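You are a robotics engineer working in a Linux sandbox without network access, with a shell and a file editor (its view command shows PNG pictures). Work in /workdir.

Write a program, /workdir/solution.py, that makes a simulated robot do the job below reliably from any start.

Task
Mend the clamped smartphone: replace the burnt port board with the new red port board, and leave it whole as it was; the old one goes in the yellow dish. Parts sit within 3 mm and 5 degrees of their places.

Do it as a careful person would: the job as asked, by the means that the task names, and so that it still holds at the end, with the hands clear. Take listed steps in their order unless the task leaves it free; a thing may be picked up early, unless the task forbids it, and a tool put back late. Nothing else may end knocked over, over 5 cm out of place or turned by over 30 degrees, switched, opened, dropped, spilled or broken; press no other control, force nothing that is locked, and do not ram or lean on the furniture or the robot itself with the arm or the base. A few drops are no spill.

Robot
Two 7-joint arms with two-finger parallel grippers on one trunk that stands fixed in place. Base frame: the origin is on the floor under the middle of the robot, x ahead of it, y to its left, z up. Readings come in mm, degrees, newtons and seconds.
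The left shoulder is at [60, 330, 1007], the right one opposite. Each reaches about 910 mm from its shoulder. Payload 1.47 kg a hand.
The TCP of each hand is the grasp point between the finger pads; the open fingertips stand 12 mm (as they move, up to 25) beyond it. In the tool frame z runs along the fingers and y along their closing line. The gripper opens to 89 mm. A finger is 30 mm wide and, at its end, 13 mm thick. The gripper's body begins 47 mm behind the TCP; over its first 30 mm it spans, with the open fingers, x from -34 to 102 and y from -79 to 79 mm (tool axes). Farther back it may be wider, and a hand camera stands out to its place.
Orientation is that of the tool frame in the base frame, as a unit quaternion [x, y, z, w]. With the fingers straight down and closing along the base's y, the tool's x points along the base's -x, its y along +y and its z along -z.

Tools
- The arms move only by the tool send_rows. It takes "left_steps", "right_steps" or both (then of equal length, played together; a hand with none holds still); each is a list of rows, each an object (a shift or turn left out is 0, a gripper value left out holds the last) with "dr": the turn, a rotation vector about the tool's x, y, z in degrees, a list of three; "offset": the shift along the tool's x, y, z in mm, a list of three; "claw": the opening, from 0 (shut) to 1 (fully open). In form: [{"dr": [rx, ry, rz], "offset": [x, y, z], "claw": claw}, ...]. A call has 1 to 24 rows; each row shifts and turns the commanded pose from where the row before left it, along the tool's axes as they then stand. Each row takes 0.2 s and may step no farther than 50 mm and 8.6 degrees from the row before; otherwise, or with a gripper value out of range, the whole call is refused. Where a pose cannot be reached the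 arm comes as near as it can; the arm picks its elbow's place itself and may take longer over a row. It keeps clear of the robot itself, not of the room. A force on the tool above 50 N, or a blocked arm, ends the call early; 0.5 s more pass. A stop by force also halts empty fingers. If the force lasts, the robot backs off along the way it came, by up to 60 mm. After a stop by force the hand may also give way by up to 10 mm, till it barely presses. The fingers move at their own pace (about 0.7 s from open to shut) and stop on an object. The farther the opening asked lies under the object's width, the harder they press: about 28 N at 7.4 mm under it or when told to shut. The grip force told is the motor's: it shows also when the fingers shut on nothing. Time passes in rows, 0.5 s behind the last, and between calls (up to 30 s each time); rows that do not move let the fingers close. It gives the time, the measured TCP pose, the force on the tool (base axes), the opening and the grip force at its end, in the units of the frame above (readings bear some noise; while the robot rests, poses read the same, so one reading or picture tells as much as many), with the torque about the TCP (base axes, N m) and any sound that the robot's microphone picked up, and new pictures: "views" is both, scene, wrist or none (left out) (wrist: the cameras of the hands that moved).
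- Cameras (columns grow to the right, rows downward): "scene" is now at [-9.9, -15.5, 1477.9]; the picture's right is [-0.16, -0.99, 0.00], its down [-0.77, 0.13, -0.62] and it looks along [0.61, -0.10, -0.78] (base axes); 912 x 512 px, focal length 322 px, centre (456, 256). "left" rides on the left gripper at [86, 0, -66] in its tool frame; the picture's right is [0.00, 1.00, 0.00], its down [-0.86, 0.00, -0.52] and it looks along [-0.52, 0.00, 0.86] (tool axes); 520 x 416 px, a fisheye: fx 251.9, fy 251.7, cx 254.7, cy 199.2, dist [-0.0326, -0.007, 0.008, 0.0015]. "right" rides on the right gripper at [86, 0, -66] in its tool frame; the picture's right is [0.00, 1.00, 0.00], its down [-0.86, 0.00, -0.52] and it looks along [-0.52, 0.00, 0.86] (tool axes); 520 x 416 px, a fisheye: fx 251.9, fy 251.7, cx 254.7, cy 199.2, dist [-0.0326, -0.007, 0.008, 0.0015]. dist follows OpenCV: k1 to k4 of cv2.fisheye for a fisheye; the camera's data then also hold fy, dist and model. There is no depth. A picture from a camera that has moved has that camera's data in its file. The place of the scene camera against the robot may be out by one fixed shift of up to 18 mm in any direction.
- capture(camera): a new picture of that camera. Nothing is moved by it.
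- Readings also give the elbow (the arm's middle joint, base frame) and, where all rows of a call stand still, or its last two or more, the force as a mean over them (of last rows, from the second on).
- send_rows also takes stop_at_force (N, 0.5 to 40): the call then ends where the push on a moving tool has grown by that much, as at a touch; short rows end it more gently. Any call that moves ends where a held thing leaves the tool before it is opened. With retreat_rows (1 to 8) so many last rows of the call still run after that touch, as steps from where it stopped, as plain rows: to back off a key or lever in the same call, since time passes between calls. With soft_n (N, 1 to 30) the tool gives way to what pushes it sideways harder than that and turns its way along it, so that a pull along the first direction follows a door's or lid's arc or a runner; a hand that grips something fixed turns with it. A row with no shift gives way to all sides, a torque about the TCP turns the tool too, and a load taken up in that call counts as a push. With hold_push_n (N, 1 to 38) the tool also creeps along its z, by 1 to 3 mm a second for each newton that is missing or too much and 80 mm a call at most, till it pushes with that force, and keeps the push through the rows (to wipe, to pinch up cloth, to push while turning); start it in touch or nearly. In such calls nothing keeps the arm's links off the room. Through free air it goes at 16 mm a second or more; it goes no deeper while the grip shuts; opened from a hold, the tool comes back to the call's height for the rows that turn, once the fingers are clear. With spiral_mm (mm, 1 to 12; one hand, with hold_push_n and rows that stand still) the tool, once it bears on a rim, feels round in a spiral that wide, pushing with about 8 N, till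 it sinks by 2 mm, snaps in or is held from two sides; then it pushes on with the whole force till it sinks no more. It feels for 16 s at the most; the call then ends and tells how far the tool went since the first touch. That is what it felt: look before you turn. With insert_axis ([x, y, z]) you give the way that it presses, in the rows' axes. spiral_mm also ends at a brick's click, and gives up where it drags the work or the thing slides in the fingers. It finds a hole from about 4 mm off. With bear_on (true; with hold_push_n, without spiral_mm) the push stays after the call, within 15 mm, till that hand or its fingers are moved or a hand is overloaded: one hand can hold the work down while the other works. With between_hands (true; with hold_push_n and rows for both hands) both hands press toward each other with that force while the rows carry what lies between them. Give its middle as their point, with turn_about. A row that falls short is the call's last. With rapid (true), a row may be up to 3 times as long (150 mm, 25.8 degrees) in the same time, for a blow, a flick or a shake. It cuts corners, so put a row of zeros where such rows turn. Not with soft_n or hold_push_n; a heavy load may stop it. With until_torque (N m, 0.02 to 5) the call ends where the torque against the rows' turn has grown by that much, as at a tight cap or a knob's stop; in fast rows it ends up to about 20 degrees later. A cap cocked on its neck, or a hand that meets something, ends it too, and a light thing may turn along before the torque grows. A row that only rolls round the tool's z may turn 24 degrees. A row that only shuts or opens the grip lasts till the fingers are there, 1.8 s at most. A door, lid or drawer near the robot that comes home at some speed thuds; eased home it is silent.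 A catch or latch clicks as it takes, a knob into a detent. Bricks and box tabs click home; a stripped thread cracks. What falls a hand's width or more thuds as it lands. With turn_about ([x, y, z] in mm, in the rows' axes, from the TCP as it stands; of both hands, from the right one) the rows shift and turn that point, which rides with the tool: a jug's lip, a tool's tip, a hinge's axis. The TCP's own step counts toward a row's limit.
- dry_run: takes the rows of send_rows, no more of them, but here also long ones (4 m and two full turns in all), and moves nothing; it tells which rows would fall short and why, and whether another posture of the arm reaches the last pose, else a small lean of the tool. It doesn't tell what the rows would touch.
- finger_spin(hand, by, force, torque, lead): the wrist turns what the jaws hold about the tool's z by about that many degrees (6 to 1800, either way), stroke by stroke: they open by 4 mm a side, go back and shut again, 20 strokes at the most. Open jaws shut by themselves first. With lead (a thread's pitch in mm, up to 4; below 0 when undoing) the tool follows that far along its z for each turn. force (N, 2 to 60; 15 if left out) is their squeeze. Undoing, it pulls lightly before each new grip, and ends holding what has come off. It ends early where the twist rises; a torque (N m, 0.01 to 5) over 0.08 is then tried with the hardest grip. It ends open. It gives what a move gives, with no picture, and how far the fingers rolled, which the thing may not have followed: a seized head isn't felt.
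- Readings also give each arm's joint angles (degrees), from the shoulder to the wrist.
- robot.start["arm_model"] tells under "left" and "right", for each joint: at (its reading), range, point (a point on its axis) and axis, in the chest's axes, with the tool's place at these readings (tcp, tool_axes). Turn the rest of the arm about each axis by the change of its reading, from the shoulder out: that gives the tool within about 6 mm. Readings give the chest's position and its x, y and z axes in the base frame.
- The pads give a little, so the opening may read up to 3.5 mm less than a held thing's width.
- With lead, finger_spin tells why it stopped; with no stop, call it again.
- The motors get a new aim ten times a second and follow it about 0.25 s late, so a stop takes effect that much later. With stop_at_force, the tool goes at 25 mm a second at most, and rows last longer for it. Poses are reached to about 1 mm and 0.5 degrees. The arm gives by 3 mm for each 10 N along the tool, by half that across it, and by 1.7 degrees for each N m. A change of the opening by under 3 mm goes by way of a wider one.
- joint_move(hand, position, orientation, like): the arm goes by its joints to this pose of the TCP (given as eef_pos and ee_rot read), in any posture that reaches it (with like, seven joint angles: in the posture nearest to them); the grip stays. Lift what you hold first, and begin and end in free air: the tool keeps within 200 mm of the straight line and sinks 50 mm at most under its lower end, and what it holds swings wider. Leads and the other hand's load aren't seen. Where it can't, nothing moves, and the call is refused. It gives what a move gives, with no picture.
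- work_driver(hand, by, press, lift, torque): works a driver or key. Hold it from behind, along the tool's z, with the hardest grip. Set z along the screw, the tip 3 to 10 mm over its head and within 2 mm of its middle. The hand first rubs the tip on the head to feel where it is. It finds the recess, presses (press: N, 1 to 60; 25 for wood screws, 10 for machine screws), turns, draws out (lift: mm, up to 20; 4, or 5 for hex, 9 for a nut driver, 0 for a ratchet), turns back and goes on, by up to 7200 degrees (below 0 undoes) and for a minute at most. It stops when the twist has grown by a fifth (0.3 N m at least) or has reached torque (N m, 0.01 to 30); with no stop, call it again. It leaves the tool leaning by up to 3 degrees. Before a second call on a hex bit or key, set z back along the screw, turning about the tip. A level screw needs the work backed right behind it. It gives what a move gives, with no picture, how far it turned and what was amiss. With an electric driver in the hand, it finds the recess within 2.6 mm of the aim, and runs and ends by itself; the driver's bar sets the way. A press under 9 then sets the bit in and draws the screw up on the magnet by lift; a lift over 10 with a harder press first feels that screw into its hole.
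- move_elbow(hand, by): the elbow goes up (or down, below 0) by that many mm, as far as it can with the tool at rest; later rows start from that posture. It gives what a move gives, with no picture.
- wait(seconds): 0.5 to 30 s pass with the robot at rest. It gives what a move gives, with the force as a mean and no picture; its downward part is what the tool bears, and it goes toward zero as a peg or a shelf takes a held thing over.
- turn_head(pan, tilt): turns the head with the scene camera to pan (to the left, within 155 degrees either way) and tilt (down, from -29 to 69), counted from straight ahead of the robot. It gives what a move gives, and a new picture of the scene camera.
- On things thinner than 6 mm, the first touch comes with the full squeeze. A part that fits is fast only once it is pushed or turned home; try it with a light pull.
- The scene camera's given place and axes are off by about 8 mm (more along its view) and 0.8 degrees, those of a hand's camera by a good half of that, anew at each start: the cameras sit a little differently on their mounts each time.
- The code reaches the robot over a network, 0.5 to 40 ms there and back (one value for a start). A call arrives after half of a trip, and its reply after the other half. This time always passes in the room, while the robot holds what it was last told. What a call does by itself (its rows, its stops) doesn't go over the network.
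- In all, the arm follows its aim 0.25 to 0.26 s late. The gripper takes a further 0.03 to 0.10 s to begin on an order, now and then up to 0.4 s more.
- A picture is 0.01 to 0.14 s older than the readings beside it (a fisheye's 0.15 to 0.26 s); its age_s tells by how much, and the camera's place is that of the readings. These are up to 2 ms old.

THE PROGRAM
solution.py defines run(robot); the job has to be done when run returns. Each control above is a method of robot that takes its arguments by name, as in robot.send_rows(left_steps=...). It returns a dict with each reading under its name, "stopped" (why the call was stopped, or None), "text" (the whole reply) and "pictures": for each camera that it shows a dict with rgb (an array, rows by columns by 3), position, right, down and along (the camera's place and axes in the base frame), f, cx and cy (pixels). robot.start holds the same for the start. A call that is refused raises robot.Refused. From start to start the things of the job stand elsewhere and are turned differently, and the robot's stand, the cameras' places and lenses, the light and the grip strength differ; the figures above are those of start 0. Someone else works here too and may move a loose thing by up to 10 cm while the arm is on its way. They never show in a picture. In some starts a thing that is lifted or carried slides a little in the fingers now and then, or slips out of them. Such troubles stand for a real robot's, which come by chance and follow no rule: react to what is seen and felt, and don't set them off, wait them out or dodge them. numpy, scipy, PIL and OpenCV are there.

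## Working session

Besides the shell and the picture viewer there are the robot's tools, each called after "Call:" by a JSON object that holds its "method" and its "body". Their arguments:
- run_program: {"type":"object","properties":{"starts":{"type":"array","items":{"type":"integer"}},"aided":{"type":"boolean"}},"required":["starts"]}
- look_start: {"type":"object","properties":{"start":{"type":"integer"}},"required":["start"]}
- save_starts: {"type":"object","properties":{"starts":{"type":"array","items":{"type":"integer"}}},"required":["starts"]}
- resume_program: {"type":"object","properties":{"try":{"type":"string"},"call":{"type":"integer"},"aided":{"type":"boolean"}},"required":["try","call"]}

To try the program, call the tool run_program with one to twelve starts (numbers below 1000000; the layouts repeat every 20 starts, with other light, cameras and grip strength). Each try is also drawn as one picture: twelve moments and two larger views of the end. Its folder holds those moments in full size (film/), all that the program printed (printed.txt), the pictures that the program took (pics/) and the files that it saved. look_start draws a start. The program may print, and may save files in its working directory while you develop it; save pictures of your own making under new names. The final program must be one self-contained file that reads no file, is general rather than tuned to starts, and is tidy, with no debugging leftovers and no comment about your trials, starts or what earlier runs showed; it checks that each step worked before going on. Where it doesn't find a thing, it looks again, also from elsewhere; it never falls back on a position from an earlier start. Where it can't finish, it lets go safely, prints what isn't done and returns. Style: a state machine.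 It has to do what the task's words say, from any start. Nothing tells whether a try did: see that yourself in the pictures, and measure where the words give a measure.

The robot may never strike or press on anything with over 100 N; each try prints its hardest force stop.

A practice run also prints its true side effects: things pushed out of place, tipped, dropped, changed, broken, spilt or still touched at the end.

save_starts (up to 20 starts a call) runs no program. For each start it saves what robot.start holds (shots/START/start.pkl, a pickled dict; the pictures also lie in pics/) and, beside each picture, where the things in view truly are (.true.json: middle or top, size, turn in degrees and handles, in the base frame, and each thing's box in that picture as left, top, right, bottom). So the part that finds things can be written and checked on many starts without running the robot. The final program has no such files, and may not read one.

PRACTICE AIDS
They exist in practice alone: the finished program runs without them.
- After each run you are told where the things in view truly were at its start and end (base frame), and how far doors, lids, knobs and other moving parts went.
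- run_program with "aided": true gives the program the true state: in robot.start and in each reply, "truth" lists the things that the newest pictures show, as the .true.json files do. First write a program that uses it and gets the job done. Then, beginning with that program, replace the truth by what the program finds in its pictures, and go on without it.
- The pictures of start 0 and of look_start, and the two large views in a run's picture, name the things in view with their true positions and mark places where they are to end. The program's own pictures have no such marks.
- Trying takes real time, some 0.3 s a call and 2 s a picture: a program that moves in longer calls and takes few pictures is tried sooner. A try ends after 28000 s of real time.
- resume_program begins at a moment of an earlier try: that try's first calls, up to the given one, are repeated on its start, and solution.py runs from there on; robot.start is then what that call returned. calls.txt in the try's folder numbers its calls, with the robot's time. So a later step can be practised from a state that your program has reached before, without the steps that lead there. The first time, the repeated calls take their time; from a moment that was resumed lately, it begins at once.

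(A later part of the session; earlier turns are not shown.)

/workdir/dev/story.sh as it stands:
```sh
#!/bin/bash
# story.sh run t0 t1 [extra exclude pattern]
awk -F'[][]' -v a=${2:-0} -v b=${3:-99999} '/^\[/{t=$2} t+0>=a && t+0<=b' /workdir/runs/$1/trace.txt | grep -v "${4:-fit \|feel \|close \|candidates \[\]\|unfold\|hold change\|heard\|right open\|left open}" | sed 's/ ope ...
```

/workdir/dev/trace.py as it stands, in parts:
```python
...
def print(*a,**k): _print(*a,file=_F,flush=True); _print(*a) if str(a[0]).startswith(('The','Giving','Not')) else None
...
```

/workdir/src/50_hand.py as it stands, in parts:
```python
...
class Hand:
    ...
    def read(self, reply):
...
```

Call:
{"method": "run_program", "body": {"starts": [1,3,5,6,7,8,10,11,13,16,17,19], "aided": true}}

```text
start 1: the program ran to its end; ended at 1056 s after 658 calls; force stops 0; side effects: none; picture: runs/049_start1/film.png
truly, at the start (base frame, mm): red port board middle [711.0, 97.0, 794.0], turned -64.0 degrees; back shell middle [601.0, 149.0, 807.0], turned -45.0 degrees; yellow dish top [757.0, -28.0, 784.0], turned -45.0 degrees
truly, at the end (base frame, mm): speaker module middle [567.0, 114.0, 806.0], turned -44.0 degrees; pouch battery middle [596.0, 144.0, 807.0], turned -45.0 degrees; aerial frame middle [617.0, 187.0, 809.0], turned -45.0 degrees; back shell middle [511.0, 344.0, 784.0], turned -43.0 degrees; burnt port board middle [756.0, -29.0, 786.0], turned -25.0 degrees; yellow dish top [757.0, -28.0, 784.0], turned -45.0 degrees; board rest middle [711.0, 97.0, 786.0], turned -64.0 degrees; felt cleaning pad middle [693.0, 326.0, 788.0]; white parts tray middle [799.0, 234.0, 790.0], turned -45.0 degrees; yellow dish middle [757.0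, -28.0, 791.0], turned -45.0 degrees; steel tweezers middle [874.0, 187.0, 784.0], turned 50.0 degrees; tweezer leg middle [862.0, 177.0, 784.0], turned to -0.0 degrees (shut 0.0, open 4.0); precision screwdriver middle [937.0, 153.0, 788.0], turned 39.0 degrees; charging board middle [951.0, 48.0, 788.0], turned -37.0 degrees; red scrap tray middle [905.0, 368.0, 800.0], turned -45.0 degrees; fitted battery middle [983.0, 90.0, 788.0], turned -37.0 degrees
truly, parts that move: tweezer leg turns from 0 (shut) to 4 (open) degrees: -0 at the start, -0 to -0 on the way, -0 at the end; left brown drawer slides from 0 (shut) to 340 (open) mm: 0 at the start, 0 to 0 on the way, 0 at the end
The back shell left the fingers.
The aerial frame left the fingers.
The battery left the fingers.
The speaker left the fingers.
The burnt port board left the fingers.
The red port board left the fingers.
The speaker left the fingers.
The speaker left the fingers.
The battery left the fingers.
The aerial frame left the fingers.
Giving up: the aerial frame was not found
Not done: insert the aerial frame.
Not done: insert the back shell.

start 3: the program ran to its end; ended at 994 s after 702 calls; force stops 0; side effects: none; picture: runs/049_start3/film.png
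truly, at the start (base frame, mm): red port board middle [596.0, 56.0, 794.0], turned -17.0 degrees; back shell middle [530.0, 148.0, 807.0], turned -45.0 degrees; yellow dish top [686.0, -28.0, 784.0], turned -45.0 degrees; felt cleaning pad middle [622.0, 325.0, 788.0]; board rest middle [596.0, 56.0, 786.0], turned -17.0 degrees; white parts tray middle [728.0, 233.0, 790.0], turned -45.0 degrees; yellow dish middle [686.0, -28.0, 791.0], turned -45.0 degrees
truly, at the end (base frame, mm): back shell middle [530.0, 148.0, 807.0], turned -45.0 degrees; burnt port board middle [686.0, -29.0, 786.0], turned -28.0 degrees; yellow dish top [685.0, -29.0, 784.0], turned -45.0 degrees; board rest middle [596.0, 56.0, 786.0], turned -17.0 degrees; white parts tray middle [728.0, 233.0, 790.0], turned -45.0 degrees; yellow dish middle [685.0, -29.0, 791.0], turned -45.0 degrees; felt cleaning pad middle [622.0, 325.0, 788.0]; steel tweezers middle [804.0, 186.0, 784.0], turned 50.0 degrees; tweezer leg middle [791.0, 177.0, 784.0], turned to -0.0 degrees (shut 0.0, open 4.0); precision screwdriver middle [867.0, 153.0, 788.0], turned 39.0 degrees; charging board middle [880.0, 47.0, 788.0], turned -37.0 degrees; fitted battery middle [912.0, 90.0, 788.0], turned -37.0 degrees; open phone middle [919.0, 99.0, 787.0], turned -37.0 degrees; red scrap tray middle [834.0, 368.0, 800.0], turned -45.0 degrees; rubber work mat middle [958.0, 67.0, 781.0], turned -45.0 degrees
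truly, parts that move: tweezer leg turns from 0 (shut) to 4 (open) degrees: -0 at the start, -0 to -0 on the way, -0 at the end
The back shell left the fingers.
The aerial frame left the fingers.
The battery left the fingers.
The speaker left the fingers.
The burnt port board left the fingers.
The red port board left the fingers.
The speaker left the fingers.
The speaker left the fingers.
The speaker left the fingers.
The battery left the fingers.
The aerial frame left the fingers.
The back shell left the fingers.
The phone is mended and the burnt board lies in the dish.

start 5: the program ran to its end; ended at 884 s after 628 calls; force stops 0; side effects: none; picture: runs/049_start5/film.png
truly, at the start (base frame, mm): red port board middle [580.0, -6.0, 794.0], turned -27.0 degrees; back shell middle [495.0, 43.0, 807.0], turned -45.0 degrees; yellow dish top [651.0, -134.0, 784.0], turned -45.0 degrees; felt cleaning pad middle [587.0, 220.0, 788.0]; board rest middle [580.0, -6.0, 786.0], turned -27.0 degrees; yellow dish middle [651.0, -134.0, 791.0], turned -45.0 degrees; white parts tray middle [693.0, 128.0, 790.0], turned -45.0 degrees
truly, at the end (base frame, mm): back shell middle [495.0, 43.0, 807.0], turned -45.0 degrees; burnt port board middle [651.0, -133.0, 786.0], turned -38.0 degrees; yellow dish top [651.0, -135.0, 784.0], turned -45.0 degrees; board rest middle [580.0, -6.0, 786.0], turned -28.0 degrees; white parts tray middle [693.0, 128.0, 790.0], turned -45.0 degrees; yellow dish middle [651.0, -135.0, 791.0], turned -45.0 degrees; felt cleaning pad middle [587.0, 220.0, 788.0]; tweezer leg middle [756.0, 71.0, 784.0], turned to -0.0 degrees (shut 0.0, open 4.0); precision screwdriver middle [831.0, 47.0, 788.0], turned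 39.0 degrees; charging board middle [845.0, -59.0, 788.0], turned -37.0 degrees; fitted battery middle [877.0, -16.0, 788.0], turned -37.0 degrees; red scrap tray middle [799.0, 262.0, 800.0], turned -45.0 degrees; open phone middle [884.0, -7.0, 787.0], turned -37.0 degrees
truly, parts that move: tweezer leg turns from 0 (shut) to 4 (open) degrees: -0 at the start, -0 to -0 on the way, -0 at the end; left brown drawer slides from 0 (shut) to 340 (open) mm: 0 at the start, 0 to 0 on the way, 0 at the end
The back shell left the fingers.
The aerial frame left the fingers.
The battery left the fingers.
The speaker left the fingers.
The burnt port board left the fingers.
The red port board left the fingers.
The red port board left the fingers.
The red port board left the fingers.
The red port board left the fingers.
The speaker left the fingers.
The battery left the fingers.
The aerial frame left the fingers.
The back shell left the fingers.
The phone is mended and the burnt board lies in the dish.

start 6: the program ran to its end; ended at 1018 s after 732 calls; force stops 0; side effects: none; picture: runs/049_start6/film.png
truly, at the start (base frame, mm): red port board middle [533.0, -53.0, 794.0], turned -23.0 degrees; back shell middle [495.0, 42.0, 807.0], turned -45.0 degrees; yellow dish top [651.0, -134.0, 784.0], turned -45.0 degrees; felt cleaning pad middle [587.0, 219.0, 788.0]; board rest middle [533.0, -53.0, 786.0], turned -23.0 degrees; white parts tray middle [693.0, 127.0, 790.0], turned -45.0 degrees; yellow dish middle [651.0, -134.0, 791.0], turned -45.0 degrees
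truly, at the end (base frame, mm): back shell middle [495.0, 42.0, 807.0], turned -45.0 degrees; burnt port board middle [650.0, -137.0, 786.0], turned -36.0 degrees; yellow dish top [650.0, -134.0, 784.0], turned -45.0 degrees; board rest middle [533.0, -52.0, 786.0], turned -23.0 degrees; white parts tray middle [693.0, 127.0, 790.0], turned -45.0 degrees; yellow dish middle [650.0, -134.0, 791.0], turned -45.0 degrees; felt cleaning pad middle [587.0, 219.0, 788.0]; precision screwdriver middle [831.0, 46.0, 788.0], turned 39.0 degrees; charging board middle [845.0, -59.0, 788.0], turned -37.0 degrees; fitted battery middle [877.0, -16.0, 788.0], turned -37.0 degrees; red scrap tray middle [799.0, 262.0, 800.0], turned -45.0 degrees; open phone middle [884.0, -7.0, 787.0], turned -37.0 degrees
truly, parts that move: tweezer leg turns from 0 (shut) to 4 (open) degrees: -0 at the start, -0 to -0 on the way, -0 at the end
The back shell left the fingers.
The aerial frame left the fingers.
The battery left the fingers.
The speaker left the fingers.
The burnt port board left the fingers.
The red port board left the fingers.
The red port board left the fingers.
The red port board left the fingers.
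The red port board left the fingers.
The speaker left the fingers.
The battery left the fingers.
The aerial frame left the fingers.
The back shell left the fingers.
The phone is mended and the burnt board lies in the dish.

start 7: the program ran to its end; ended at 874 s after 655 calls; force stops 0; side effects: none; picture: runs/049_start7/film.png
truly, at the start (base frame, mm): red port board middle [552.0, 43.0, 794.0], turned -28.0 degrees; back shell middle [495.0, 113.0, 807.0], turned -45.0 degrees; yellow dish top [651.0, -63.0, 784.0], turned -45.0 degrees; board rest middle [552.0, 43.0, 786.0], turned -28.0 degrees; yellow dish middle [651.0, -63.0, 791.0], turned -45.0 degrees; felt cleaning pad middle [587.0, 290.0, 788.0]; white parts tray middle [693.0, 198.0, 790.0], turned -45.0 degrees
truly, at the end (base frame, mm): back shell middle [495.0, 113.0, 807.0], turned -45.0 degrees; burnt port board middle [649.0, -63.0, 786.0], turned -33.0 degrees; yellow dish top [651.0, -63.0, 784.0], turned -45.0 degrees; board rest middle [552.0, 43.0, 786.0], turned -28.0 degrees; yellow dish middle [651.0, -63.0, 791.0], turned -45.0 degrees; white parts tray middle [693.0, 198.0, 790.0], turned -45.0 degrees; felt cleaning pad middle [587.0, 290.0, 788.0]; precision screwdriver middle [831.0, 118.0, 788.0], turned 39.0 degrees; charging board middle [845.0, 12.0, 788.0], turned -37.0 degrees; fitted battery middle [877.0, 55.0, 788.0], turned -37.0 degrees; open phone middle [884.0, 64.0, 787.0], turned -37.0 degrees; red scrap tray middle [799.0, 333.0, 800.0], turned -45.0 degrees; rubber work mat middle [923.0, 32.0, 781.0], turned -45.0 degrees
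truly, parts that move: tweezer leg turns from 0 (shut) to 4 (open) degrees: -0 at the start, -0 to -0 on the way, -0 at the end
The back shell left the fingers.
The aerial frame left the fingers.
The battery left the fingers.
The speaker left the fingers.
The burnt port board left the fingers.
The red port board left the fingers.
The speaker left the fingers.
The battery left the fingers.
The aerial frame left the fingers.
The back shell left the fingers.
The phone is mended and the burnt board lies in the dish.

start 8: the program ran to its end; ended at 806 s after 571 calls; force stops 0; side effects: none; picture: runs/049_start8/film.png
truly, at the start (base frame, mm): red port board middle [564.0, 18.0, 794.0], turned -55.0 degrees; back shell middle [495.0, 113.0, 807.0], turned -45.0 degrees; yellow dish top [651.0, -64.0, 784.0], turned -45.0 degrees; felt cleaning pad middle [587.0, 290.0, 788.0]; board rest middle [564.0, 18.0, 786.0], turned -55.0 degrees; yellow dish middle [651.0, -64.0, 791.0], turned -45.0 degrees; white parts tray middle [693.0, 198.0, 790.0], turned -45.0 degrees
truly, at the end (base frame, mm): back shell middle [495.0, 113.0, 807.0], turned -45.0 degrees; burnt port board middle [650.0, -64.0, 786.0], turned -32.0 degrees; yellow dish top [650.0, -64.0, 784.0], turned -45.0 degrees; board rest middle [564.0, 18.0, 786.0], turned -55.0 degrees; yellow dish middle [650.0, -64.0, 791.0], turned -45.0 degrees; white parts tray middle [693.0, 198.0, 790.0], turned -45.0 degrees; tweezer leg middle [756.0, 141.0, 784.0], turned to -0.0 degrees (shut 0.0, open 4.0); felt cleaning pad middle [587.0, 290.0, 788.0]; precision screwdriver middle [831.0, 117.0, 788.0], turned 39.0 degrees; charging board middle [845.0, 12.0, 788.0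], turned -37.0 degrees; fitted battery middle [877.0, 54.0, 788.0], turned -37.0 degrees; open phone middle [884.0, 64.0, 787.0], turned -37.0 degrees; red scrap tray middle [799.0, 332.0, 800.0], turned -45.0 degrees; rubber work mat middle [923.0, 32.0, 781.0], turned -45.0 degrees
truly, parts that move: tweezer leg turns from 0 (shut) to 4 (open) degrees: -0 at the start, -0 to -0 on the way, -0 at the end; left brown drawer slides from 0 (shut) to 340 (open) mm: 0 at the start, 0 to 0 on the way, 0 at the end
The back shell left the fingers.
The aerial frame left the fingers.
The battery left the fingers.
The speaker left the fingers.
The burnt port board left the fingers.
The red port board left the fingers.
The speaker left the fingers.
The battery left the fingers.
The aerial frame left the fingers.
The back shell left the fingers.
The phone is mended and the burnt board lies in the dish.

start 10: the program ran to its end; ended at 871 s after 605 calls; force stops 0; side effects: none; picture: runs/049_start10/film.png
truly, at the start (base frame, mm): red port board middle [550.0, 23.0, 794.0], turned -35.0 degrees; back shell middle [495.0, 113.0, 807.0], turned -45.0 degrees; yellow dish top [651.0, -63.0, 784.0], turned -45.0 degrees; felt cleaning pad middle [587.0, 290.0, 788.0]; board rest middle [550.0, 23.0, 786.0], turned -35.0 degrees; yellow dish middle [651.0, -63.0, 791.0], turned -45.0 degrees; white parts tray middle [693.0, 198.0, 790.0], turned -45.0 degrees
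truly, at the end (base frame, mm): back shell middle [495.0, 113.0, 807.0], turned -45.0 degrees; burnt port board middle [650.0, -65.0, 786.0], turned -32.0 degrees; yellow dish top [651.0, -63.0, 784.0], turned -45.0 degrees; board rest middle [550.0, 23.0, 786.0], turned -35.0 degrees; yellow dish middle [651.0, -63.0, 791.0], turned -45.0 degrees; white parts tray middle [693.0, 198.0, 790.0], turned -45.0 degrees; tweezer leg middle [756.0, 141.0, 784.0], turned to -0.0 degrees (shut 0.0, open 4.0); felt cleaning pad middle [587.0, 290.0, 788.0]; precision screwdriver middle [831.0, 118.0, 788.0], turned 39.0 degrees; charging board middle [845.0, 12.0, 788.0], turned -37.0 degrees; fitted battery middle [877.0, 55.0, 788.0], turned -37.0 degrees; open phone middle [884.0, 64.0, 787.0], turned -37.0 degrees; red scrap tray middle [799.0, 333.0, 800.0], turned -45.0 degrees; rubber work mat middle [923.0, 32.0, 781.0], turned -45.0 degrees
truly, parts that move: tweezer leg turns from 0 (shut) to 4 (open) degrees: -0 at the start, -0 to -0 on the way, -0 at the end; left brown drawer slides from 0 (shut) to 340 (open) mm: 0 at the start, 0 to 0 on the way, 0 at the end
The back shell left the fingers.
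The aerial frame left the fingers.
The battery left the fingers.
The speaker left the fingers.
The burnt port board left the fingers.
The burnt port board left the fingers.
The red port board left the fingers.
The speaker left the fingers.
The battery left the fingers.
The aerial frame left the fingers.
The aerial frame left the fingers.
The back shell left the fingers.
The phone is mended and the burnt board lies in the dish.

start 11: the program ran to its end; ended at 1412 s after 943 calls; force stops 0; side effects: none; picture: runs/049_start11/film.png
truly, at the start (base frame, mm): red port board middle [637.0, 58.0, 794.0], turned -17.0 degrees; back shell middle [566.0, 113.0, 807.0], turned -45.0 degrees; yellow dish top [721.0, -63.0, 784.0], turned -45.0 degrees; felt cleaning pad middle [657.0, 290.0, 788.0]; board rest middle [637.0, 58.0, 786.0], turned -17.0 degrees; white parts tray middle [764.0, 198.0, 790.0], turned -45.0 degrees
truly, at the end (base frame, mm): back shell middle [566.0, 113.0, 807.0], turned -45.0 degrees; burnt port board middle [721.0, -62.0, 786.0], turned -30.0 degrees; yellow dish top [722.0, -63.0, 784.0], turned -45.0 degrees; board rest middle [637.0, 58.0, 786.0], turned -18.0 degrees; felt cleaning pad middle [657.0, 290.0, 788.0]; white parts tray middle [764.0, 198.0, 790.0], turned -45.0 degrees; yellow dish middle [722.0, -63.0, 791.0], turned -45.0 degrees; tweezer leg middle [826.0, 142.0, 784.0], turned to -0.0 degrees (shut 0.0, open 4.0); precision screwdriver middle [902.0, 118.0, 788.0], turned 39.0 degrees; charging board middle [916.0, 12.0, 788.0], turned -37.0 degrees; red scrap tray middle [870.0, 333.0, 800.0], turned -45.0 degrees; fitted battery middle [948.0, 55.0, 788.0], turned -37.0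 degrees; open phone middle [955.0, 64.0, 787.0], turned -37.0 degrees
truly, parts that move: tweezer leg turns from 0 (shut) to 4 (open) degrees: -0 at the start, -0 to -0 on the way, -0 at the end; left brown drawer slides from 0 (shut) to 340 (open) mm: 0 at the start, 0 to 0 on the way, 0 at the end
The back shell left the fingers.
The aerial frame left the fingers.
The battery left the fingers.
The speaker left the fingers.
The speaker left the fingers.
The speaker left the fingers.
The speaker left the fingers.
The speaker left the fingers.
The speaker left the fingers.
The speaker left the fingers.
The speaker left the fingers.
The speaker left the fingers.
The speaker left the fingers.
The speaker left the fingers.
The speaker left the fingers.
The speaker left the fingers.
The speaker left the fingers.
The speaker left the fingers.
The speaker left the fingers.
The speaker left the fingers.
The speaker left the fingers.
The speaker left the fingers.
The speaker left the fingers.
The burnt port board left the fingers.
The red port board left the fingers.
The speaker left the fingers.
The battery left the fingers.
The aerial frame left the fingers.
The back shell left the fingers.
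The phone is mended and the burnt board lies in the dish.

start 13: the program ran to its end; ended at 871 s after 617 calls; force stops 0; side effects: none; picture: runs/049_start13/film.png
truly, at the start (base frame, mm): red port board middle [626.0, 66.0, 794.0], turned -62.0 degrees; back shell middle [530.0, 149.0, 807.0], turned -45.0 degrees; yellow dish top [686.0, -28.0, 784.0], turned -45.0 degrees; felt cleaning pad middle [622.0, 326.0, 788.0]; board rest middle [626.0, 66.0, 786.0], turned -62.0 degrees; yellow dish middle [686.0, -28.0, 791.0], turned -45.0 degrees; white parts tray middle [728.0, 234.0, 790.0], turned -45.0 degrees
truly, at the end (base frame, mm): back shell middle [530.0, 149.0, 807.0], turned -45.0 degrees; burnt port board middle [686.0, -27.0, 786.0], turned -28.0 degrees; yellow dish top [686.0, -28.0, 784.0], turned -45.0 degrees; board rest middle [627.0, 66.0, 786.0], turned -62.0 degrees; white parts tray middle [728.0, 234.0, 790.0], turned -45.0 degrees; yellow dish middle [686.0, -28.0, 791.0], turned -45.0 degrees; felt cleaning pad middle [622.0, 326.0, 788.0]; steel tweezers middle [804.0, 187.0, 784.0], turned 50.0 degrees; tweezer leg middle [791.0, 177.0, 784.0], turned to -0.0 degrees (shut 0.0, open 4.0); precision screwdriver middle [867.0, 153.0, 788.0], turned 39.0 degrees; charging board middle [880.0, 48.0, 788.0], turned -37.0 degrees; fitted battery middle [912.0, 90.0, 788.0], turned -37.0 degrees; red scrap tray middle [834.0, 368.0, 800.0], turned -45.0 degrees; open phone middle [919.0, 99.0, 787.0], turned -37.0 degrees; rubber work mat middle [958.0, 68.0, 781.0], turned -45.0 degrees
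truly, parts that move: tweezer leg turns from 0 (shut) to 4 (open) degrees: -0 at the start, -0 to -0 on the way, -0 at the end
The back shell left the fingers.
The aerial frame left the fingers.
The battery left the fingers.
The speaker left the fingers.
The speaker left the fingers.
The burnt port board left the fingers.
The red port board left the fingers.
The speaker left the fingers.
The battery left the fingers.
The aerial frame left the fingers.
The back shell left the fingers.
The phone is mended and the burnt board lies in the dish.

start 16: the program ran to its end; ended at 846 s after 623 calls; force stops 0; side effects: none; picture: runs/049_start16/film.png
truly, at the start (base frame, mm): red port board middle [553.0, -10.0, 794.0], turned -40.0 degrees; back shell middle [495.0, 113.0, 807.0], turned -45.0 degrees; yellow dish top [651.0, -63.0, 784.0], turned -45.0 degrees; felt cleaning pad middle [587.0, 290.0, 788.0]; board rest middle [553.0, -10.0, 786.0], turned -40.0 degrees; yellow dish middle [651.0, -63.0, 791.0], turned -45.0 degrees; white parts tray middle [693.0, 198.0, 790.0], turned -45.0 degrees
truly, at the end (base frame, mm): back shell middle [495.0, 113.0, 807.0], turned -45.0 degrees; burnt port board middle [651.0, -64.0, 786.0], turned -32.0 degrees; yellow dish top [650.0, -64.0, 784.0], turned -45.0 degrees; board rest middle [553.0, -10.0, 786.0], turned -40.0 degrees; yellow dish middle [650.0, -64.0, 791.0], turned -45.0 degrees; white parts tray middle [693.0, 198.0, 790.0], turned -45.0 degrees; steel tweezers middle [768.0, 151.0, 784.0], turned 50.0 degrees; tweezer leg middle [756.0, 141.0, 784.0], turned to -0.0 degrees (shut 0.0, open 4.0); felt cleaning pad middle [587.0, 290.0, 788.0]; precision screwdriver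 middle [831.0, 118.0, 788.0], turned 39.0 degrees; charging board middle [845.0, 12.0, 788.0], turned -37.0 degrees; fitted battery middle [877.0, 55.0, 788.0], turned -37.0 degrees; open phone middle [884.0, 64.0, 787.0], turned -37.0 degrees; red scrap tray middle [799.0, 333.0, 800.0], turned -45.0 degrees; rubber work mat middle [923.0, 32.0, 781.0], turned -45.0 degrees
truly, parts that move: tweezer leg turns from 0 (shut) to 4 (open) degrees: -0 at the start, -0 to -0 on the way, -0 at the end; left brown drawer slides from 0 (shut) to 340 (open) mm: 0 at the start, 0 to 0 on the way, 0 at the end
The back shell left the fingers.
The aerial frame left the fingers.
The battery left the fingers.
The speaker left the fingers.
The burnt port board left the fingers.
The red port board left the fingers.
The speaker left the fingers.
The battery left the fingers.
The aerial frame left the fingers.
The back shell left the fingers.
The phone is mended and the burnt board lies in the dish.

start 17: the program ran to its end; ended at 863 s after 619 calls; force stops 0; side effects: none; picture: runs/049_start17/film.png
truly, at the start (base frame, mm): red port board middle [511.0, -30.0, 794.0], turned -40.0 degrees; back shell middle [460.0, 78.0, 807.0], turned -45.0 degrees; yellow dish top [615.0, -99.0, 784.0], turned -45.0 degrees; felt cleaning pad middle [552.0, 255.0, 788.0]; board rest middle [511.0, -30.0, 786.0], turned -40.0 degrees; white parts tray middle [658.0, 163.0, 790.0], turned -45.0 degrees; yellow dish middle [615.0, -99.0, 791.0], turned -45.0 degrees; steel tweezers middle [733.0, 116.0, 784.0], turned 50.0 degrees; tweezer leg middle [720.0, 106.0, 784.0], turned to -0.0 degrees (shut 0.0, open 4.0)
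truly, at the end (base frame, mm): back shell middle [460.0, 78.0, 807.0], turned -45.0 degrees; burnt port board middle [616.0, -98.0, 786.0], turned -38.0 degrees; yellow dish top [617.0, -97.0, 784.0], turned -45.0 degrees; board rest middle [511.0, -30.0, 786.0], turned -41.0 degrees; yellow dish middle [617.0, -97.0, 791.0], turned -45.0 degrees; white parts tray middle [658.0, 163.0, 790.0], turned -45.0 degrees; felt cleaning pad middle [552.0, 255.0, 788.0]; precision screwdriver middle [796.0, 82.0, 788.0], turned 39.0 degrees; charging board middle [810.0, -23.0, 788.0], turned -37.0 degrees; fitted battery middle [842.0, 19.0, 788.0], turned -37.0 degrees; open phone middle [849.0, 28.0, 787.0], turned -37.0 degrees; red scrap tray middle [764.0, 297.0, 800.0], turned -45.0 degrees; rubber work mat middle [887.0, -4.0, 781.0], turned -45.0 degrees
truly, parts that move: tweezer leg turns from 0 (shut) to 4 (open) degrees: -0 at the start, -0 to -0 on the way, -0 at the end; left brown drawer slides from 0 (shut) to 340 (open) mm: 0 at the start, 0 to 0 on the way, 0 at the end
The back shell left the fingers.
The back shell left the fingers.
The aerial frame left the fingers.
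The battery left the fingers.
The speaker left the fingers.
The burnt port board left the fingers.
The red port board left the fingers.
The speaker left the fingers.
The battery left the fingers.
The aerial frame left the fingers.
The back shell left the fingers.
The phone is mended and the burnt board lies in the dish.

start 19: the program ran to its end; ended at 872 s after 622 calls; force stops 0; side effects: none; picture: runs/049_start19/film.png
truly, at the start (base frame, mm): red port board middle [508.0, -2.0, 794.0], turned -63.0 degrees; back shell middle [460.0, 78.0, 807.0], turned -45.0 degrees; yellow dish top [615.0, -99.0, 784.0], turned -45.0 degrees; felt cleaning pad middle [551.0, 255.0, 788.0]; board rest middle [508.0, -2.0, 786.0], turned -63.0 degrees; yellow dish middle [615.0, -99.0, 791.0], turned -45.0 degrees; white parts tray middle [658.0, 163.0, 790.0], turned -45.0 degrees; steel tweezers middle [733.0, 116.0, 784.0], turned 50.0 degrees; tweezer leg middle [720.0, 106.0, 784.0], turned to -0.0 degrees (shut 0.0, open 4.0)
truly, at the end (base frame, mm): back shell middle [460.0, 78.0, 807.0], turned -45.0 degrees; burnt port board middle [616.0, -99.0, 786.0], turned -37.0 degrees; yellow dish top [616.0, -99.0, 784.0], turned -45.0 degrees; board rest middle [508.0, -2.0, 786.0], turned -63.0 degrees; yellow dish middle [616.0, -99.0, 791.0], turned -45.0 degrees; white parts tray middle [658.0, 163.0, 790.0], turned -45.0 degrees; felt cleaning pad middle [551.0, 255.0, 788.0]; precision screwdriver middle [796.0, 82.0, 788.0], turned 39.0 degrees; charging board middle [810.0, -23.0, 788.0], turned -37.0 degrees; fitted battery middle [842.0, 19.0, 788.0], turned -37.0 degrees; open phone middle [849.0, 29.0, 787.0],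 turned -37.0 degrees; red scrap tray middle [764.0, 297.0, 800.0], turned -45.0 degrees; rubber work mat middle [887.0, -3.0, 781.0], turned -45.0 degrees
truly, parts that move: tweezer leg turns from 0 (shut) to 4 (open) degrees: -0 at the start, -0 to -0 on the way, -0 at the end; left brown drawer slides from 0 (shut) to 340 (open) mm: 0 at the start, 0 to 0 on the way, 0 at the end
The back shell left the fingers.
The aerial frame left the fingers.
The battery left the fingers.
The speaker left the fingers.
The burnt port board left the fingers.
The red port board left the fingers.
The speaker left the fingers.
The battery left the fingers.
The aerial frame left the fingers.
The back shell left the fingers.
The phone is mended and the burnt board lies in the dish.
```

```bash
cd /workdir && grep -n "INJECT" runs/049_start1/trace.txt | tail -1; t=$(grep "INJECT" runs/049_start1/trace.txt | tail -1 | sed 's/^\[\([0-9]*\)\].*/\1/'); dev/story.sh 049_start1 $t $((t+70)) 'unfold\|ELBOW\|candidates \[\]' | head -40; echo; dev/story.sh 049_start11 240 420 'fit \|candidates\|unfold\|ELBOW' | head -70
```

```text
335:[684]    INJECT drop at (-16.1,38.0,36.7;-0.0)
[684] INJECT drop at (-16.1,38.0,36.7;-0.0)
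The aerial left the fingers.
[690] fit inspect AERIAL 1 4 (-11.3,38.5,25.5;0.3) s0.59 v1.00 pic 92
[702] candidates ['(-15.7,39.0,24.9;0.3)'] pic 94
[709] fit inspect AERIAL 1 4 (-15.4,38.2,25.6;0.5) s0.99 v1.00 pic 95
[721] candidates ['(-15.7,38.1,24.6;0.6 t0.8)'] pic 96
[727] fit inspect AERIAL 1 4 (-15.0,38.4,25.4;0.4 t0.8) s0.99 v1.00 pic 97

[241] FIND speaker -> GRIP (-0.3,-48.8,23.4;-0.4) 
[247] feel lower_beside 2.5 False tips [ -0.2 -48.15 25.6 ] part w 60.0
[248] close 43.0 w 53.4 gf 21.9 tip 0.98 fz 1.2
[249] heard:
[249] GRIP speaker -> PARK (-0.1,-48.8,23.4;-0.6)
[251] INJECT drop at (-48.3,-44.5,36.2;-0.1 t0.2)
[252] TRUE speaker [-59. -43. 8.] -17 11
The speaker left the fingers.
[259] FIND speaker -> RESCUE (-57.4,-42.9,4.4;-17.1 t10.8)
[259] plan merit 0.91 w 21.0 tips [-58.32 -42.7 6.92] head -17 lean 11
[270] feel rescue 1.5 True tips [-57.83 -41.91 7.96] part w 27.0
[271] TRUE speaker [-57. -41. 7.] -17 11
[271] close 12.700000000000038 w 11.4 gf 1.2 tip 4.93 fz 3.4
The speaker left the fingers.
[287] FIND speaker -> RESCUE (-55.5,-39.2,4.8;-17.2 t10.9)
[287] plan merit 0.95 w 21.0 tips [-56.4 -39.04 6.85] head -17 lean 11
[297] feel rescue 1.5 True tips [-56.63 -38.14 8.28] part w 26.7
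[299] TRUE speaker [-56. -37. 7.] -17 11
[299] close 12.70000000000008 w 11.0 gf 0.8 tip 4.23 fz 5.1
The speaker left the fingers.
[321] FIND speaker -> RESCUE (-54.3,-37.2,4.7;-16.2 t11.4)
[321] plan merit 0.91 w 21.0 tips [-55.31 -37.06 7.22] head -16 lean 11
[330] feel rescue 1.5 True tips [-58.03 -37.06 7.7 ] part w 26.2
[332] TRUE speaker [-54. -35. 7.] -16 11
[332] close 12.70000000000008 w 13.1 gf 1.2 tip 3.84 fz 5.2
The speaker left the fingers.
[342] FIND speaker -> RESCUE (-53.0,-35.6,5.0;-16.1 t11.3)
[342] plan merit 0.93 w 21.0 tips [-57.66 -34.38 6.27] head -16 lean 11
[352] feel rescue 1.5 True tips [-54.18 -35.69 8.63] part w 26.5
[354] close 12.70000000000008 w 13.1 gf 1.1 tip 4.17 fz 5.0
The speaker left the fingers.
[363] FIND speaker -> RESCUE (-52.0,-33.3,4.8;-15.1 t11.3)
[363] plan merit 0.91 w 21.0 tips [-52.99 -33.19 7.35] head -15 lean 11
[374] feel rescue 1.5 True tips [-52.95 -33.57 8.9 ] part w 26.4
[375] TRUE speaker [-52. -32. 8.] -15 11
[375] close 12.7 w 13.1 gf 1.4 tip 4.61 fz 3.9
The speaker left the fingers.
[376] feel recover 2.0 True tips [-52.27 -32.93 9.74] part (-51.9,-32.8,5.1;-15.1 t11.1) w 12.7
[385] FIND speaker -> DRAG (-51.0,-31.5,5.2;-15.0 t11.7)
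[385] way [-53.74 -53.74 0. ]
[391] feel drag 2.0 True tips [-51.58 -31.42 11. ] part w 0.0
[396] TRUE speaker [-54. -36. 8.] -16 11
[400] dragged tips [-104.79 -85.02 -0.7 ] f [ 2.6 -0.3 3.2]
[401] DRAG speaker -> FIND (-104.7,-85.3,0.0;-15.0)
```

```bash
cd /workdir && dev/story.sh 049_start11 400 800 'fit \|candidates\|unfold\|ELBOW\|feel\|close\|left the\|TRUE\|heard' | head -60; python3 - <<'EOF'
import glob,os,cv2,numpy as np
fs=sorted(glob.glob('/workdir/runs/049_start1/pics/*_left.png'),key=lambda f:int(os.path.basename(f).split('_')[0]))
ims=[cv2.resize(cv2.imread(fs[i])[40:300,100:420],None,fx=2,fy=2,interpolation=cv2.INTER_CUBIC) for i in (94,95)]
cv2.imwrite('/workdir/pics/m21.png',np.hstack(ims))
EOF
```

```text
[400] dragged tips [-104.79 -85.02 -0.7 ] f [ 2.6 -0.3 3.2]
[401] DRAG speaker -> FIND (-104.7,-85.3,0.0;-15.0)
[424] FIND speaker -> RESCUE (-53.1,-36.5,5.0;-15.7 t11.3)
[424] plan merit 0.93 w 21.0 tips [-57.81 -35.31 6.26] head -16 lean 11
[444] FIND speaker -> RESCUE (-52.3,-33.9,4.7;-15.8 t11.2)
[444] plan merit 0.88 w 21.0 tips [-57.05 -32.75 6.44] head -16 lean 11
[478] FIND speaker -> RESCUE (-51.5,-31.9,4.8;-15.6 t11.5)
[478] plan merit 0.86 w 21.0 tips [-60.02 -29.66 5.83] head -16 lean 11
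[500] FIND speaker -> RESCUE (-50.4,-30.3,5.4;-15.7 t11.8)
[500] plan merit 0.89 w 21.0 tips [-53.32 -29.66 7.48] head -16 lean 12
[520] FIND speaker -> RESCUE (-49.7,-28.5,4.8;-15.8 t12.0)
[520] plan merit 0.84 w 21.0 tips [-60.15 -25.76 5.37] head -16 lean 12
[542] FIND speaker -> DRAG (-48.4,-26.6,5.6;-15.9 t12.4)
[542] way [-56.57 -56.57 0. ]
[556] dragged tips [-105.19 -84.08 -0.7 ] f [1.3 0. 2.7]
[558] DRAG speaker -> FIND (-104.9,-83.2,0.0;-15.9)
[585] FIND speaker -> RESCUE (-51.5,-31.8,5.7;-16.0 t11.7)
[585] plan merit 0.95 w 21.0 tips [-52.37 -31.63 7.74] head -16 lean 12
[606] FIND speaker -> RESCUE (-50.5,-29.5,5.4;-15.7 t11.8)
[606] plan merit 0.89 w 21.0 tips [-53.4 -28.91 7.52] head -16 lean 12
[644] FIND speaker -> RESCUE (-50.0,-27.1,5.9;-18.7 t12.1)
[644] plan merit 0.92 w 21.0 tips [-54.63 -25.73 7.1 ] head -19 lean 12
[666] FIND speaker -> RESCUE (-50.0,-26.4,5.0;-18.3 t12.0)
[666] plan merit 0.85 w 21.0 tips [-60.29 -23.19 5.65] head -18 lean 12
[688] FIND speaker -> RESCUE (-49.5,-25.2,5.8;-18.0 t12.5)
[688] plan merit 0.90 w 21.0 tips [-59.62 -22.1 5.4 ] head -18 lean 12
[710] FIND speaker -> DRAG (-48.3,-23.1,5.9;-18.2 t12.1)
[710] way [-62.23 -62.23 0. ]
[726] dragged tips [-110.67 -84.12 -0.6 ] f [ 2.5 -0.6 2.5]
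[727] DRAG speaker -> FIND (-110.5,-85.3,0.0;-18.2)
[749] FIND speaker -> RESCUE (-51.6,-28.0,5.2;-18.3 t11.6)
[749] plan merit 0.90 w 21.0 tips [-59.97 -25.38 5.68] head -18 lean 12
[771] FIND speaker -> RESCUE (-50.0,-25.0,5.4;-19.0 t12.1)
[771] plan merit 0.88 w 21.0 tips [-60.19 -21.7 5.48] head -19 lean 12
```

View /workdir/pics/m21.png

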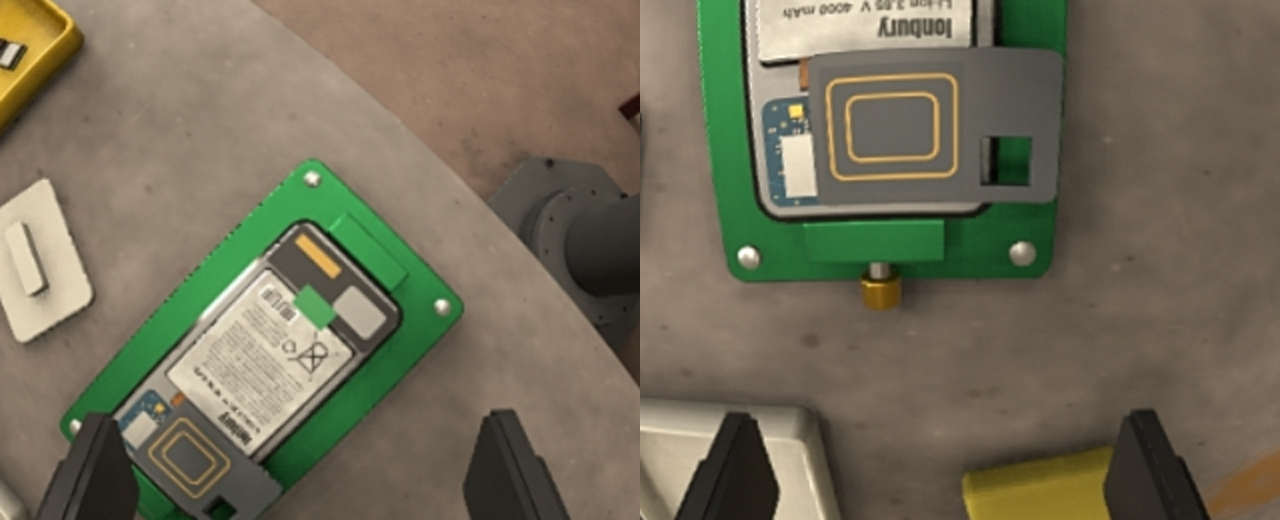

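```bash
cd /workdir && dev/story.sh 049_start11 470 900 'fit \|candidates\|unfold\|ELBOW\|left the\|heard\|FIND\|way\|drag' | head -48; python3 - <<'EOF'
import glob,os,cv2,numpy as np,re
T=open('/workdir/runs/049_start11/trace.txt').read()
n=int(re.search(r'\[(?:68\d)\].*pic (\d+)',T)[1]); print(n)
fs=sorted(glob.glob('/workdir/runs/049_start11/pics/*_left.png'),key=lambda f:int(os.path.basename(f).split('_')[0]))
ims=[cv2.resize(cv2.imread(fs[i])[60:320,100:420],None,fx=2,fy=2,interpolation=cv2.INTER_CUBIC) for i in (n,n+1)]
cv2.imwrite('/workdir/pics/m21.png',np.hstack(ims))
EOF
```

```text
[478] plan merit 0.86 w 21.0 tips [-60.02 -29.66 5.83] head -16 lean 11
[488] feel rescue 1.5 True tips [-59.83 -30. 6.73] part w 26.3
[490] close 12.7 w 13.1 gf 0.9 tip 3.16 fz 5.6
[500] plan merit 0.89 w 21.0 tips [-53.32 -29.66 7.48] head -16 lean 12
[509] feel rescue 1.5 True tips [-60.66 -27.81 6.67] part w 26.8
[511] TRUE speaker [-50. -28. 8.] -16 11
[511] close 12.7 w 13.7 gf 1.2 tip 2.34 fz 5.3
[520] plan merit 0.84 w 21.0 tips [-60.15 -25.76 5.37] head -16 lean 12
[530] feel rescue 1.5 True tips [-60.56 -25.37 6.5 ] part w 27.3
[532] close 12.70000000000008 w 12.7 gf 0.9 tip 2.78 fz 3.8
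[553] TRUE speaker [-52. -31. 8.] -16 11
[553] TRUE battery [-113. -18. 3.] -1 0
[556] TRUE battery [-115. -17. 3.] -5 0
[585] plan merit 0.95 w 21.0 tips [-52.37 -31.63 7.74] head -16 lean 12
[595] feel rescue 1.5 True tips [-52.86 -31.66 8.36] part w 26.8
[597] close 12.7 w 12.7 gf 0.9 tip 3.46 fz 4.3
[606] plan merit 0.89 w 21.0 tips [-53.4 -28.91 7.52] head -16 lean 12
[616] feel rescue 1.5 True tips [-61.47 -26.02 6.46] part w 26.8
[618] TRUE speaker [-50. -27. 8.] -16 11
[618] close 12.7 w 12.6 gf 0.0 tip 2.21 fz 4.3
[619] TRUE speaker [-51. -26. 8.] -19 13
[644] plan merit 0.92 w 21.0 tips [-54.63 -25.73 7.1 ] head -19 lean 12
[654] feel rescue 1.5 True tips [-53.84 -26.08 8.78] part w 26.9
[655] close 12.70000000000008 w 12.9 gf 1.0 tip 3.17 fz 4.5
[666] plan merit 0.85 w 21.0 tips [-60.29 -23.19 5.65] head -18 lean 12
[676] feel rescue 1.5 True tips [-54.72 -25.31 8.8 ] part w 26.6
[678] close 12.69999999999992 w 12.9 gf 1.2 tip 4.09 fz 4.4
[688] plan merit 0.90 w 21.0 tips [-59.62 -22.1 5.4 ] head -18 lean 12
[698] feel rescue 1.5 True tips [-57.99 -22.07 7.13] part w 27.3
[699] TRUE speaker [-49. -23. 8.] -18 12
[699] close 12.70000000000008 w 10.7 gf 1.5 tip 2.36 fz 4.5
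[700] feel recover 2.0 True tips [-57.1 -23.42 8.14] part (-49.4,-24.9,5.8;-18.1 t12.4) w 16.0
[721] TRUE speaker [-52. -28. 8.] -18 11
[726] TRUE battery [-118. -17. 3.] -9 0
[749] plan merit 0.90 w 21.0 tips [-59.97 -25.38 5.68] head -18 lean 12
[759] feel rescue 1.5 True tips [-60.2 -25.17 6.76] part w 27.0
[761] close 12.70000000000008 w 13.4 gf 1.5 tip 2.72 fz 4.6
[762] feel recover 2.0 True tips [-59.35 -25.82 8.19] part (-51.5,-27.9,5.5;-18.3 t11.6) w 12.8
[762] TRUE speaker [-51. -25. 8.] -19 12
[771] plan merit 0.88 w 21.0 tips [-60.19 -21.7 5.48] head -19 lean 12
[781] feel rescue 1.5 True tips [-60.22 -21.67 6.53] part w 27.3
[783] TRUE speaker [-50. -22. 8.] -19 12
[783] close 12.70000000000008 w 12.5 gf 0.7 tip 2.28 fz 6.6
[805] plan merit 0.84 w 21.0 tips [-59.29 -19.57 5.61] head -19 lean 12
[815] feel rescue 1.5 True tips [-59.11 -18.49 6.61] part w 26.2
[817] close 12.70000000000008 w 19.7 gf 17.6 tip 2.37 fz 5.8
[818] TRUE speaker [-51. -26. 8.] -19 11
[818] feel rescue 20.0 True tips [-59.07 -18.25 8.95] part (-49.5,-21.8,6.5;-19.2 t12.2) w 10.9
93
```

View /workdir/pics/m21.png

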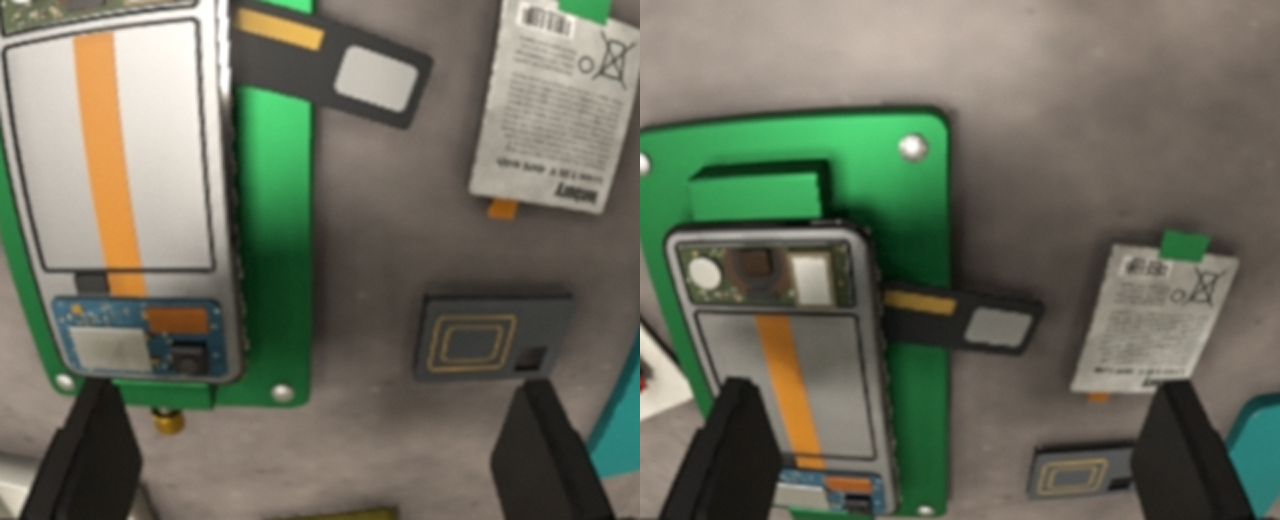

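```bash
cd /workdir && grep -n "self.grips\|\.grips\b\|chance" src/*.py dev/*.py | cut -c1-170
```

```text
src/60_job.py:51:        self.grips = 0
src/60_job.py:52:        self.chance = np.random.default_rng(0)
src/60_job.py:115:        if self.grips == 2:
src/60_job.py:129:        if is_seated or (can_grip and self.grips < 2):
src/60_job.py:131:        return State.RESCUE if self.grips < 5 else State.DRAG
src/60_job.py:145:        self.grips, part.is_untouched = 0, False
src/60_job.py:151:        self.grips += 1
src/60_job.py:173:        self.grips = 0
src/60_job.py:186:        grip = max(bench.grips(part), key=lambda grip: (
src/60_job.py:187:            grip.merit * (1.5 if suits_turning(grip.tool) else 1.0) * self.chance.uniform(1 - 0.15 * self.grips, 1)))
src/60_job.py:188:        self.grips += 1
src/60_job.py:189:        if grip.merit < 0.25 + 0.05 * self.grips:
src/60_job.py:261:        self.grips = 0
src/60_job.py:328:        self.grips, self.hand.last_sound = 0, None
dev/m12.py:11:    g=max(b.grips(p),key=lambda g:g.merit); T=b.phone.inverse()@g.tool
dev/post.py:23:    _armed[0]=True; s.part.spot=None; s.part.tries=0; s.steps.pop(0); s.grips=0
dev/trace.py:74:_grips=Bench.grips
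dev/trace.py:78:Bench.grips=_grips2
```

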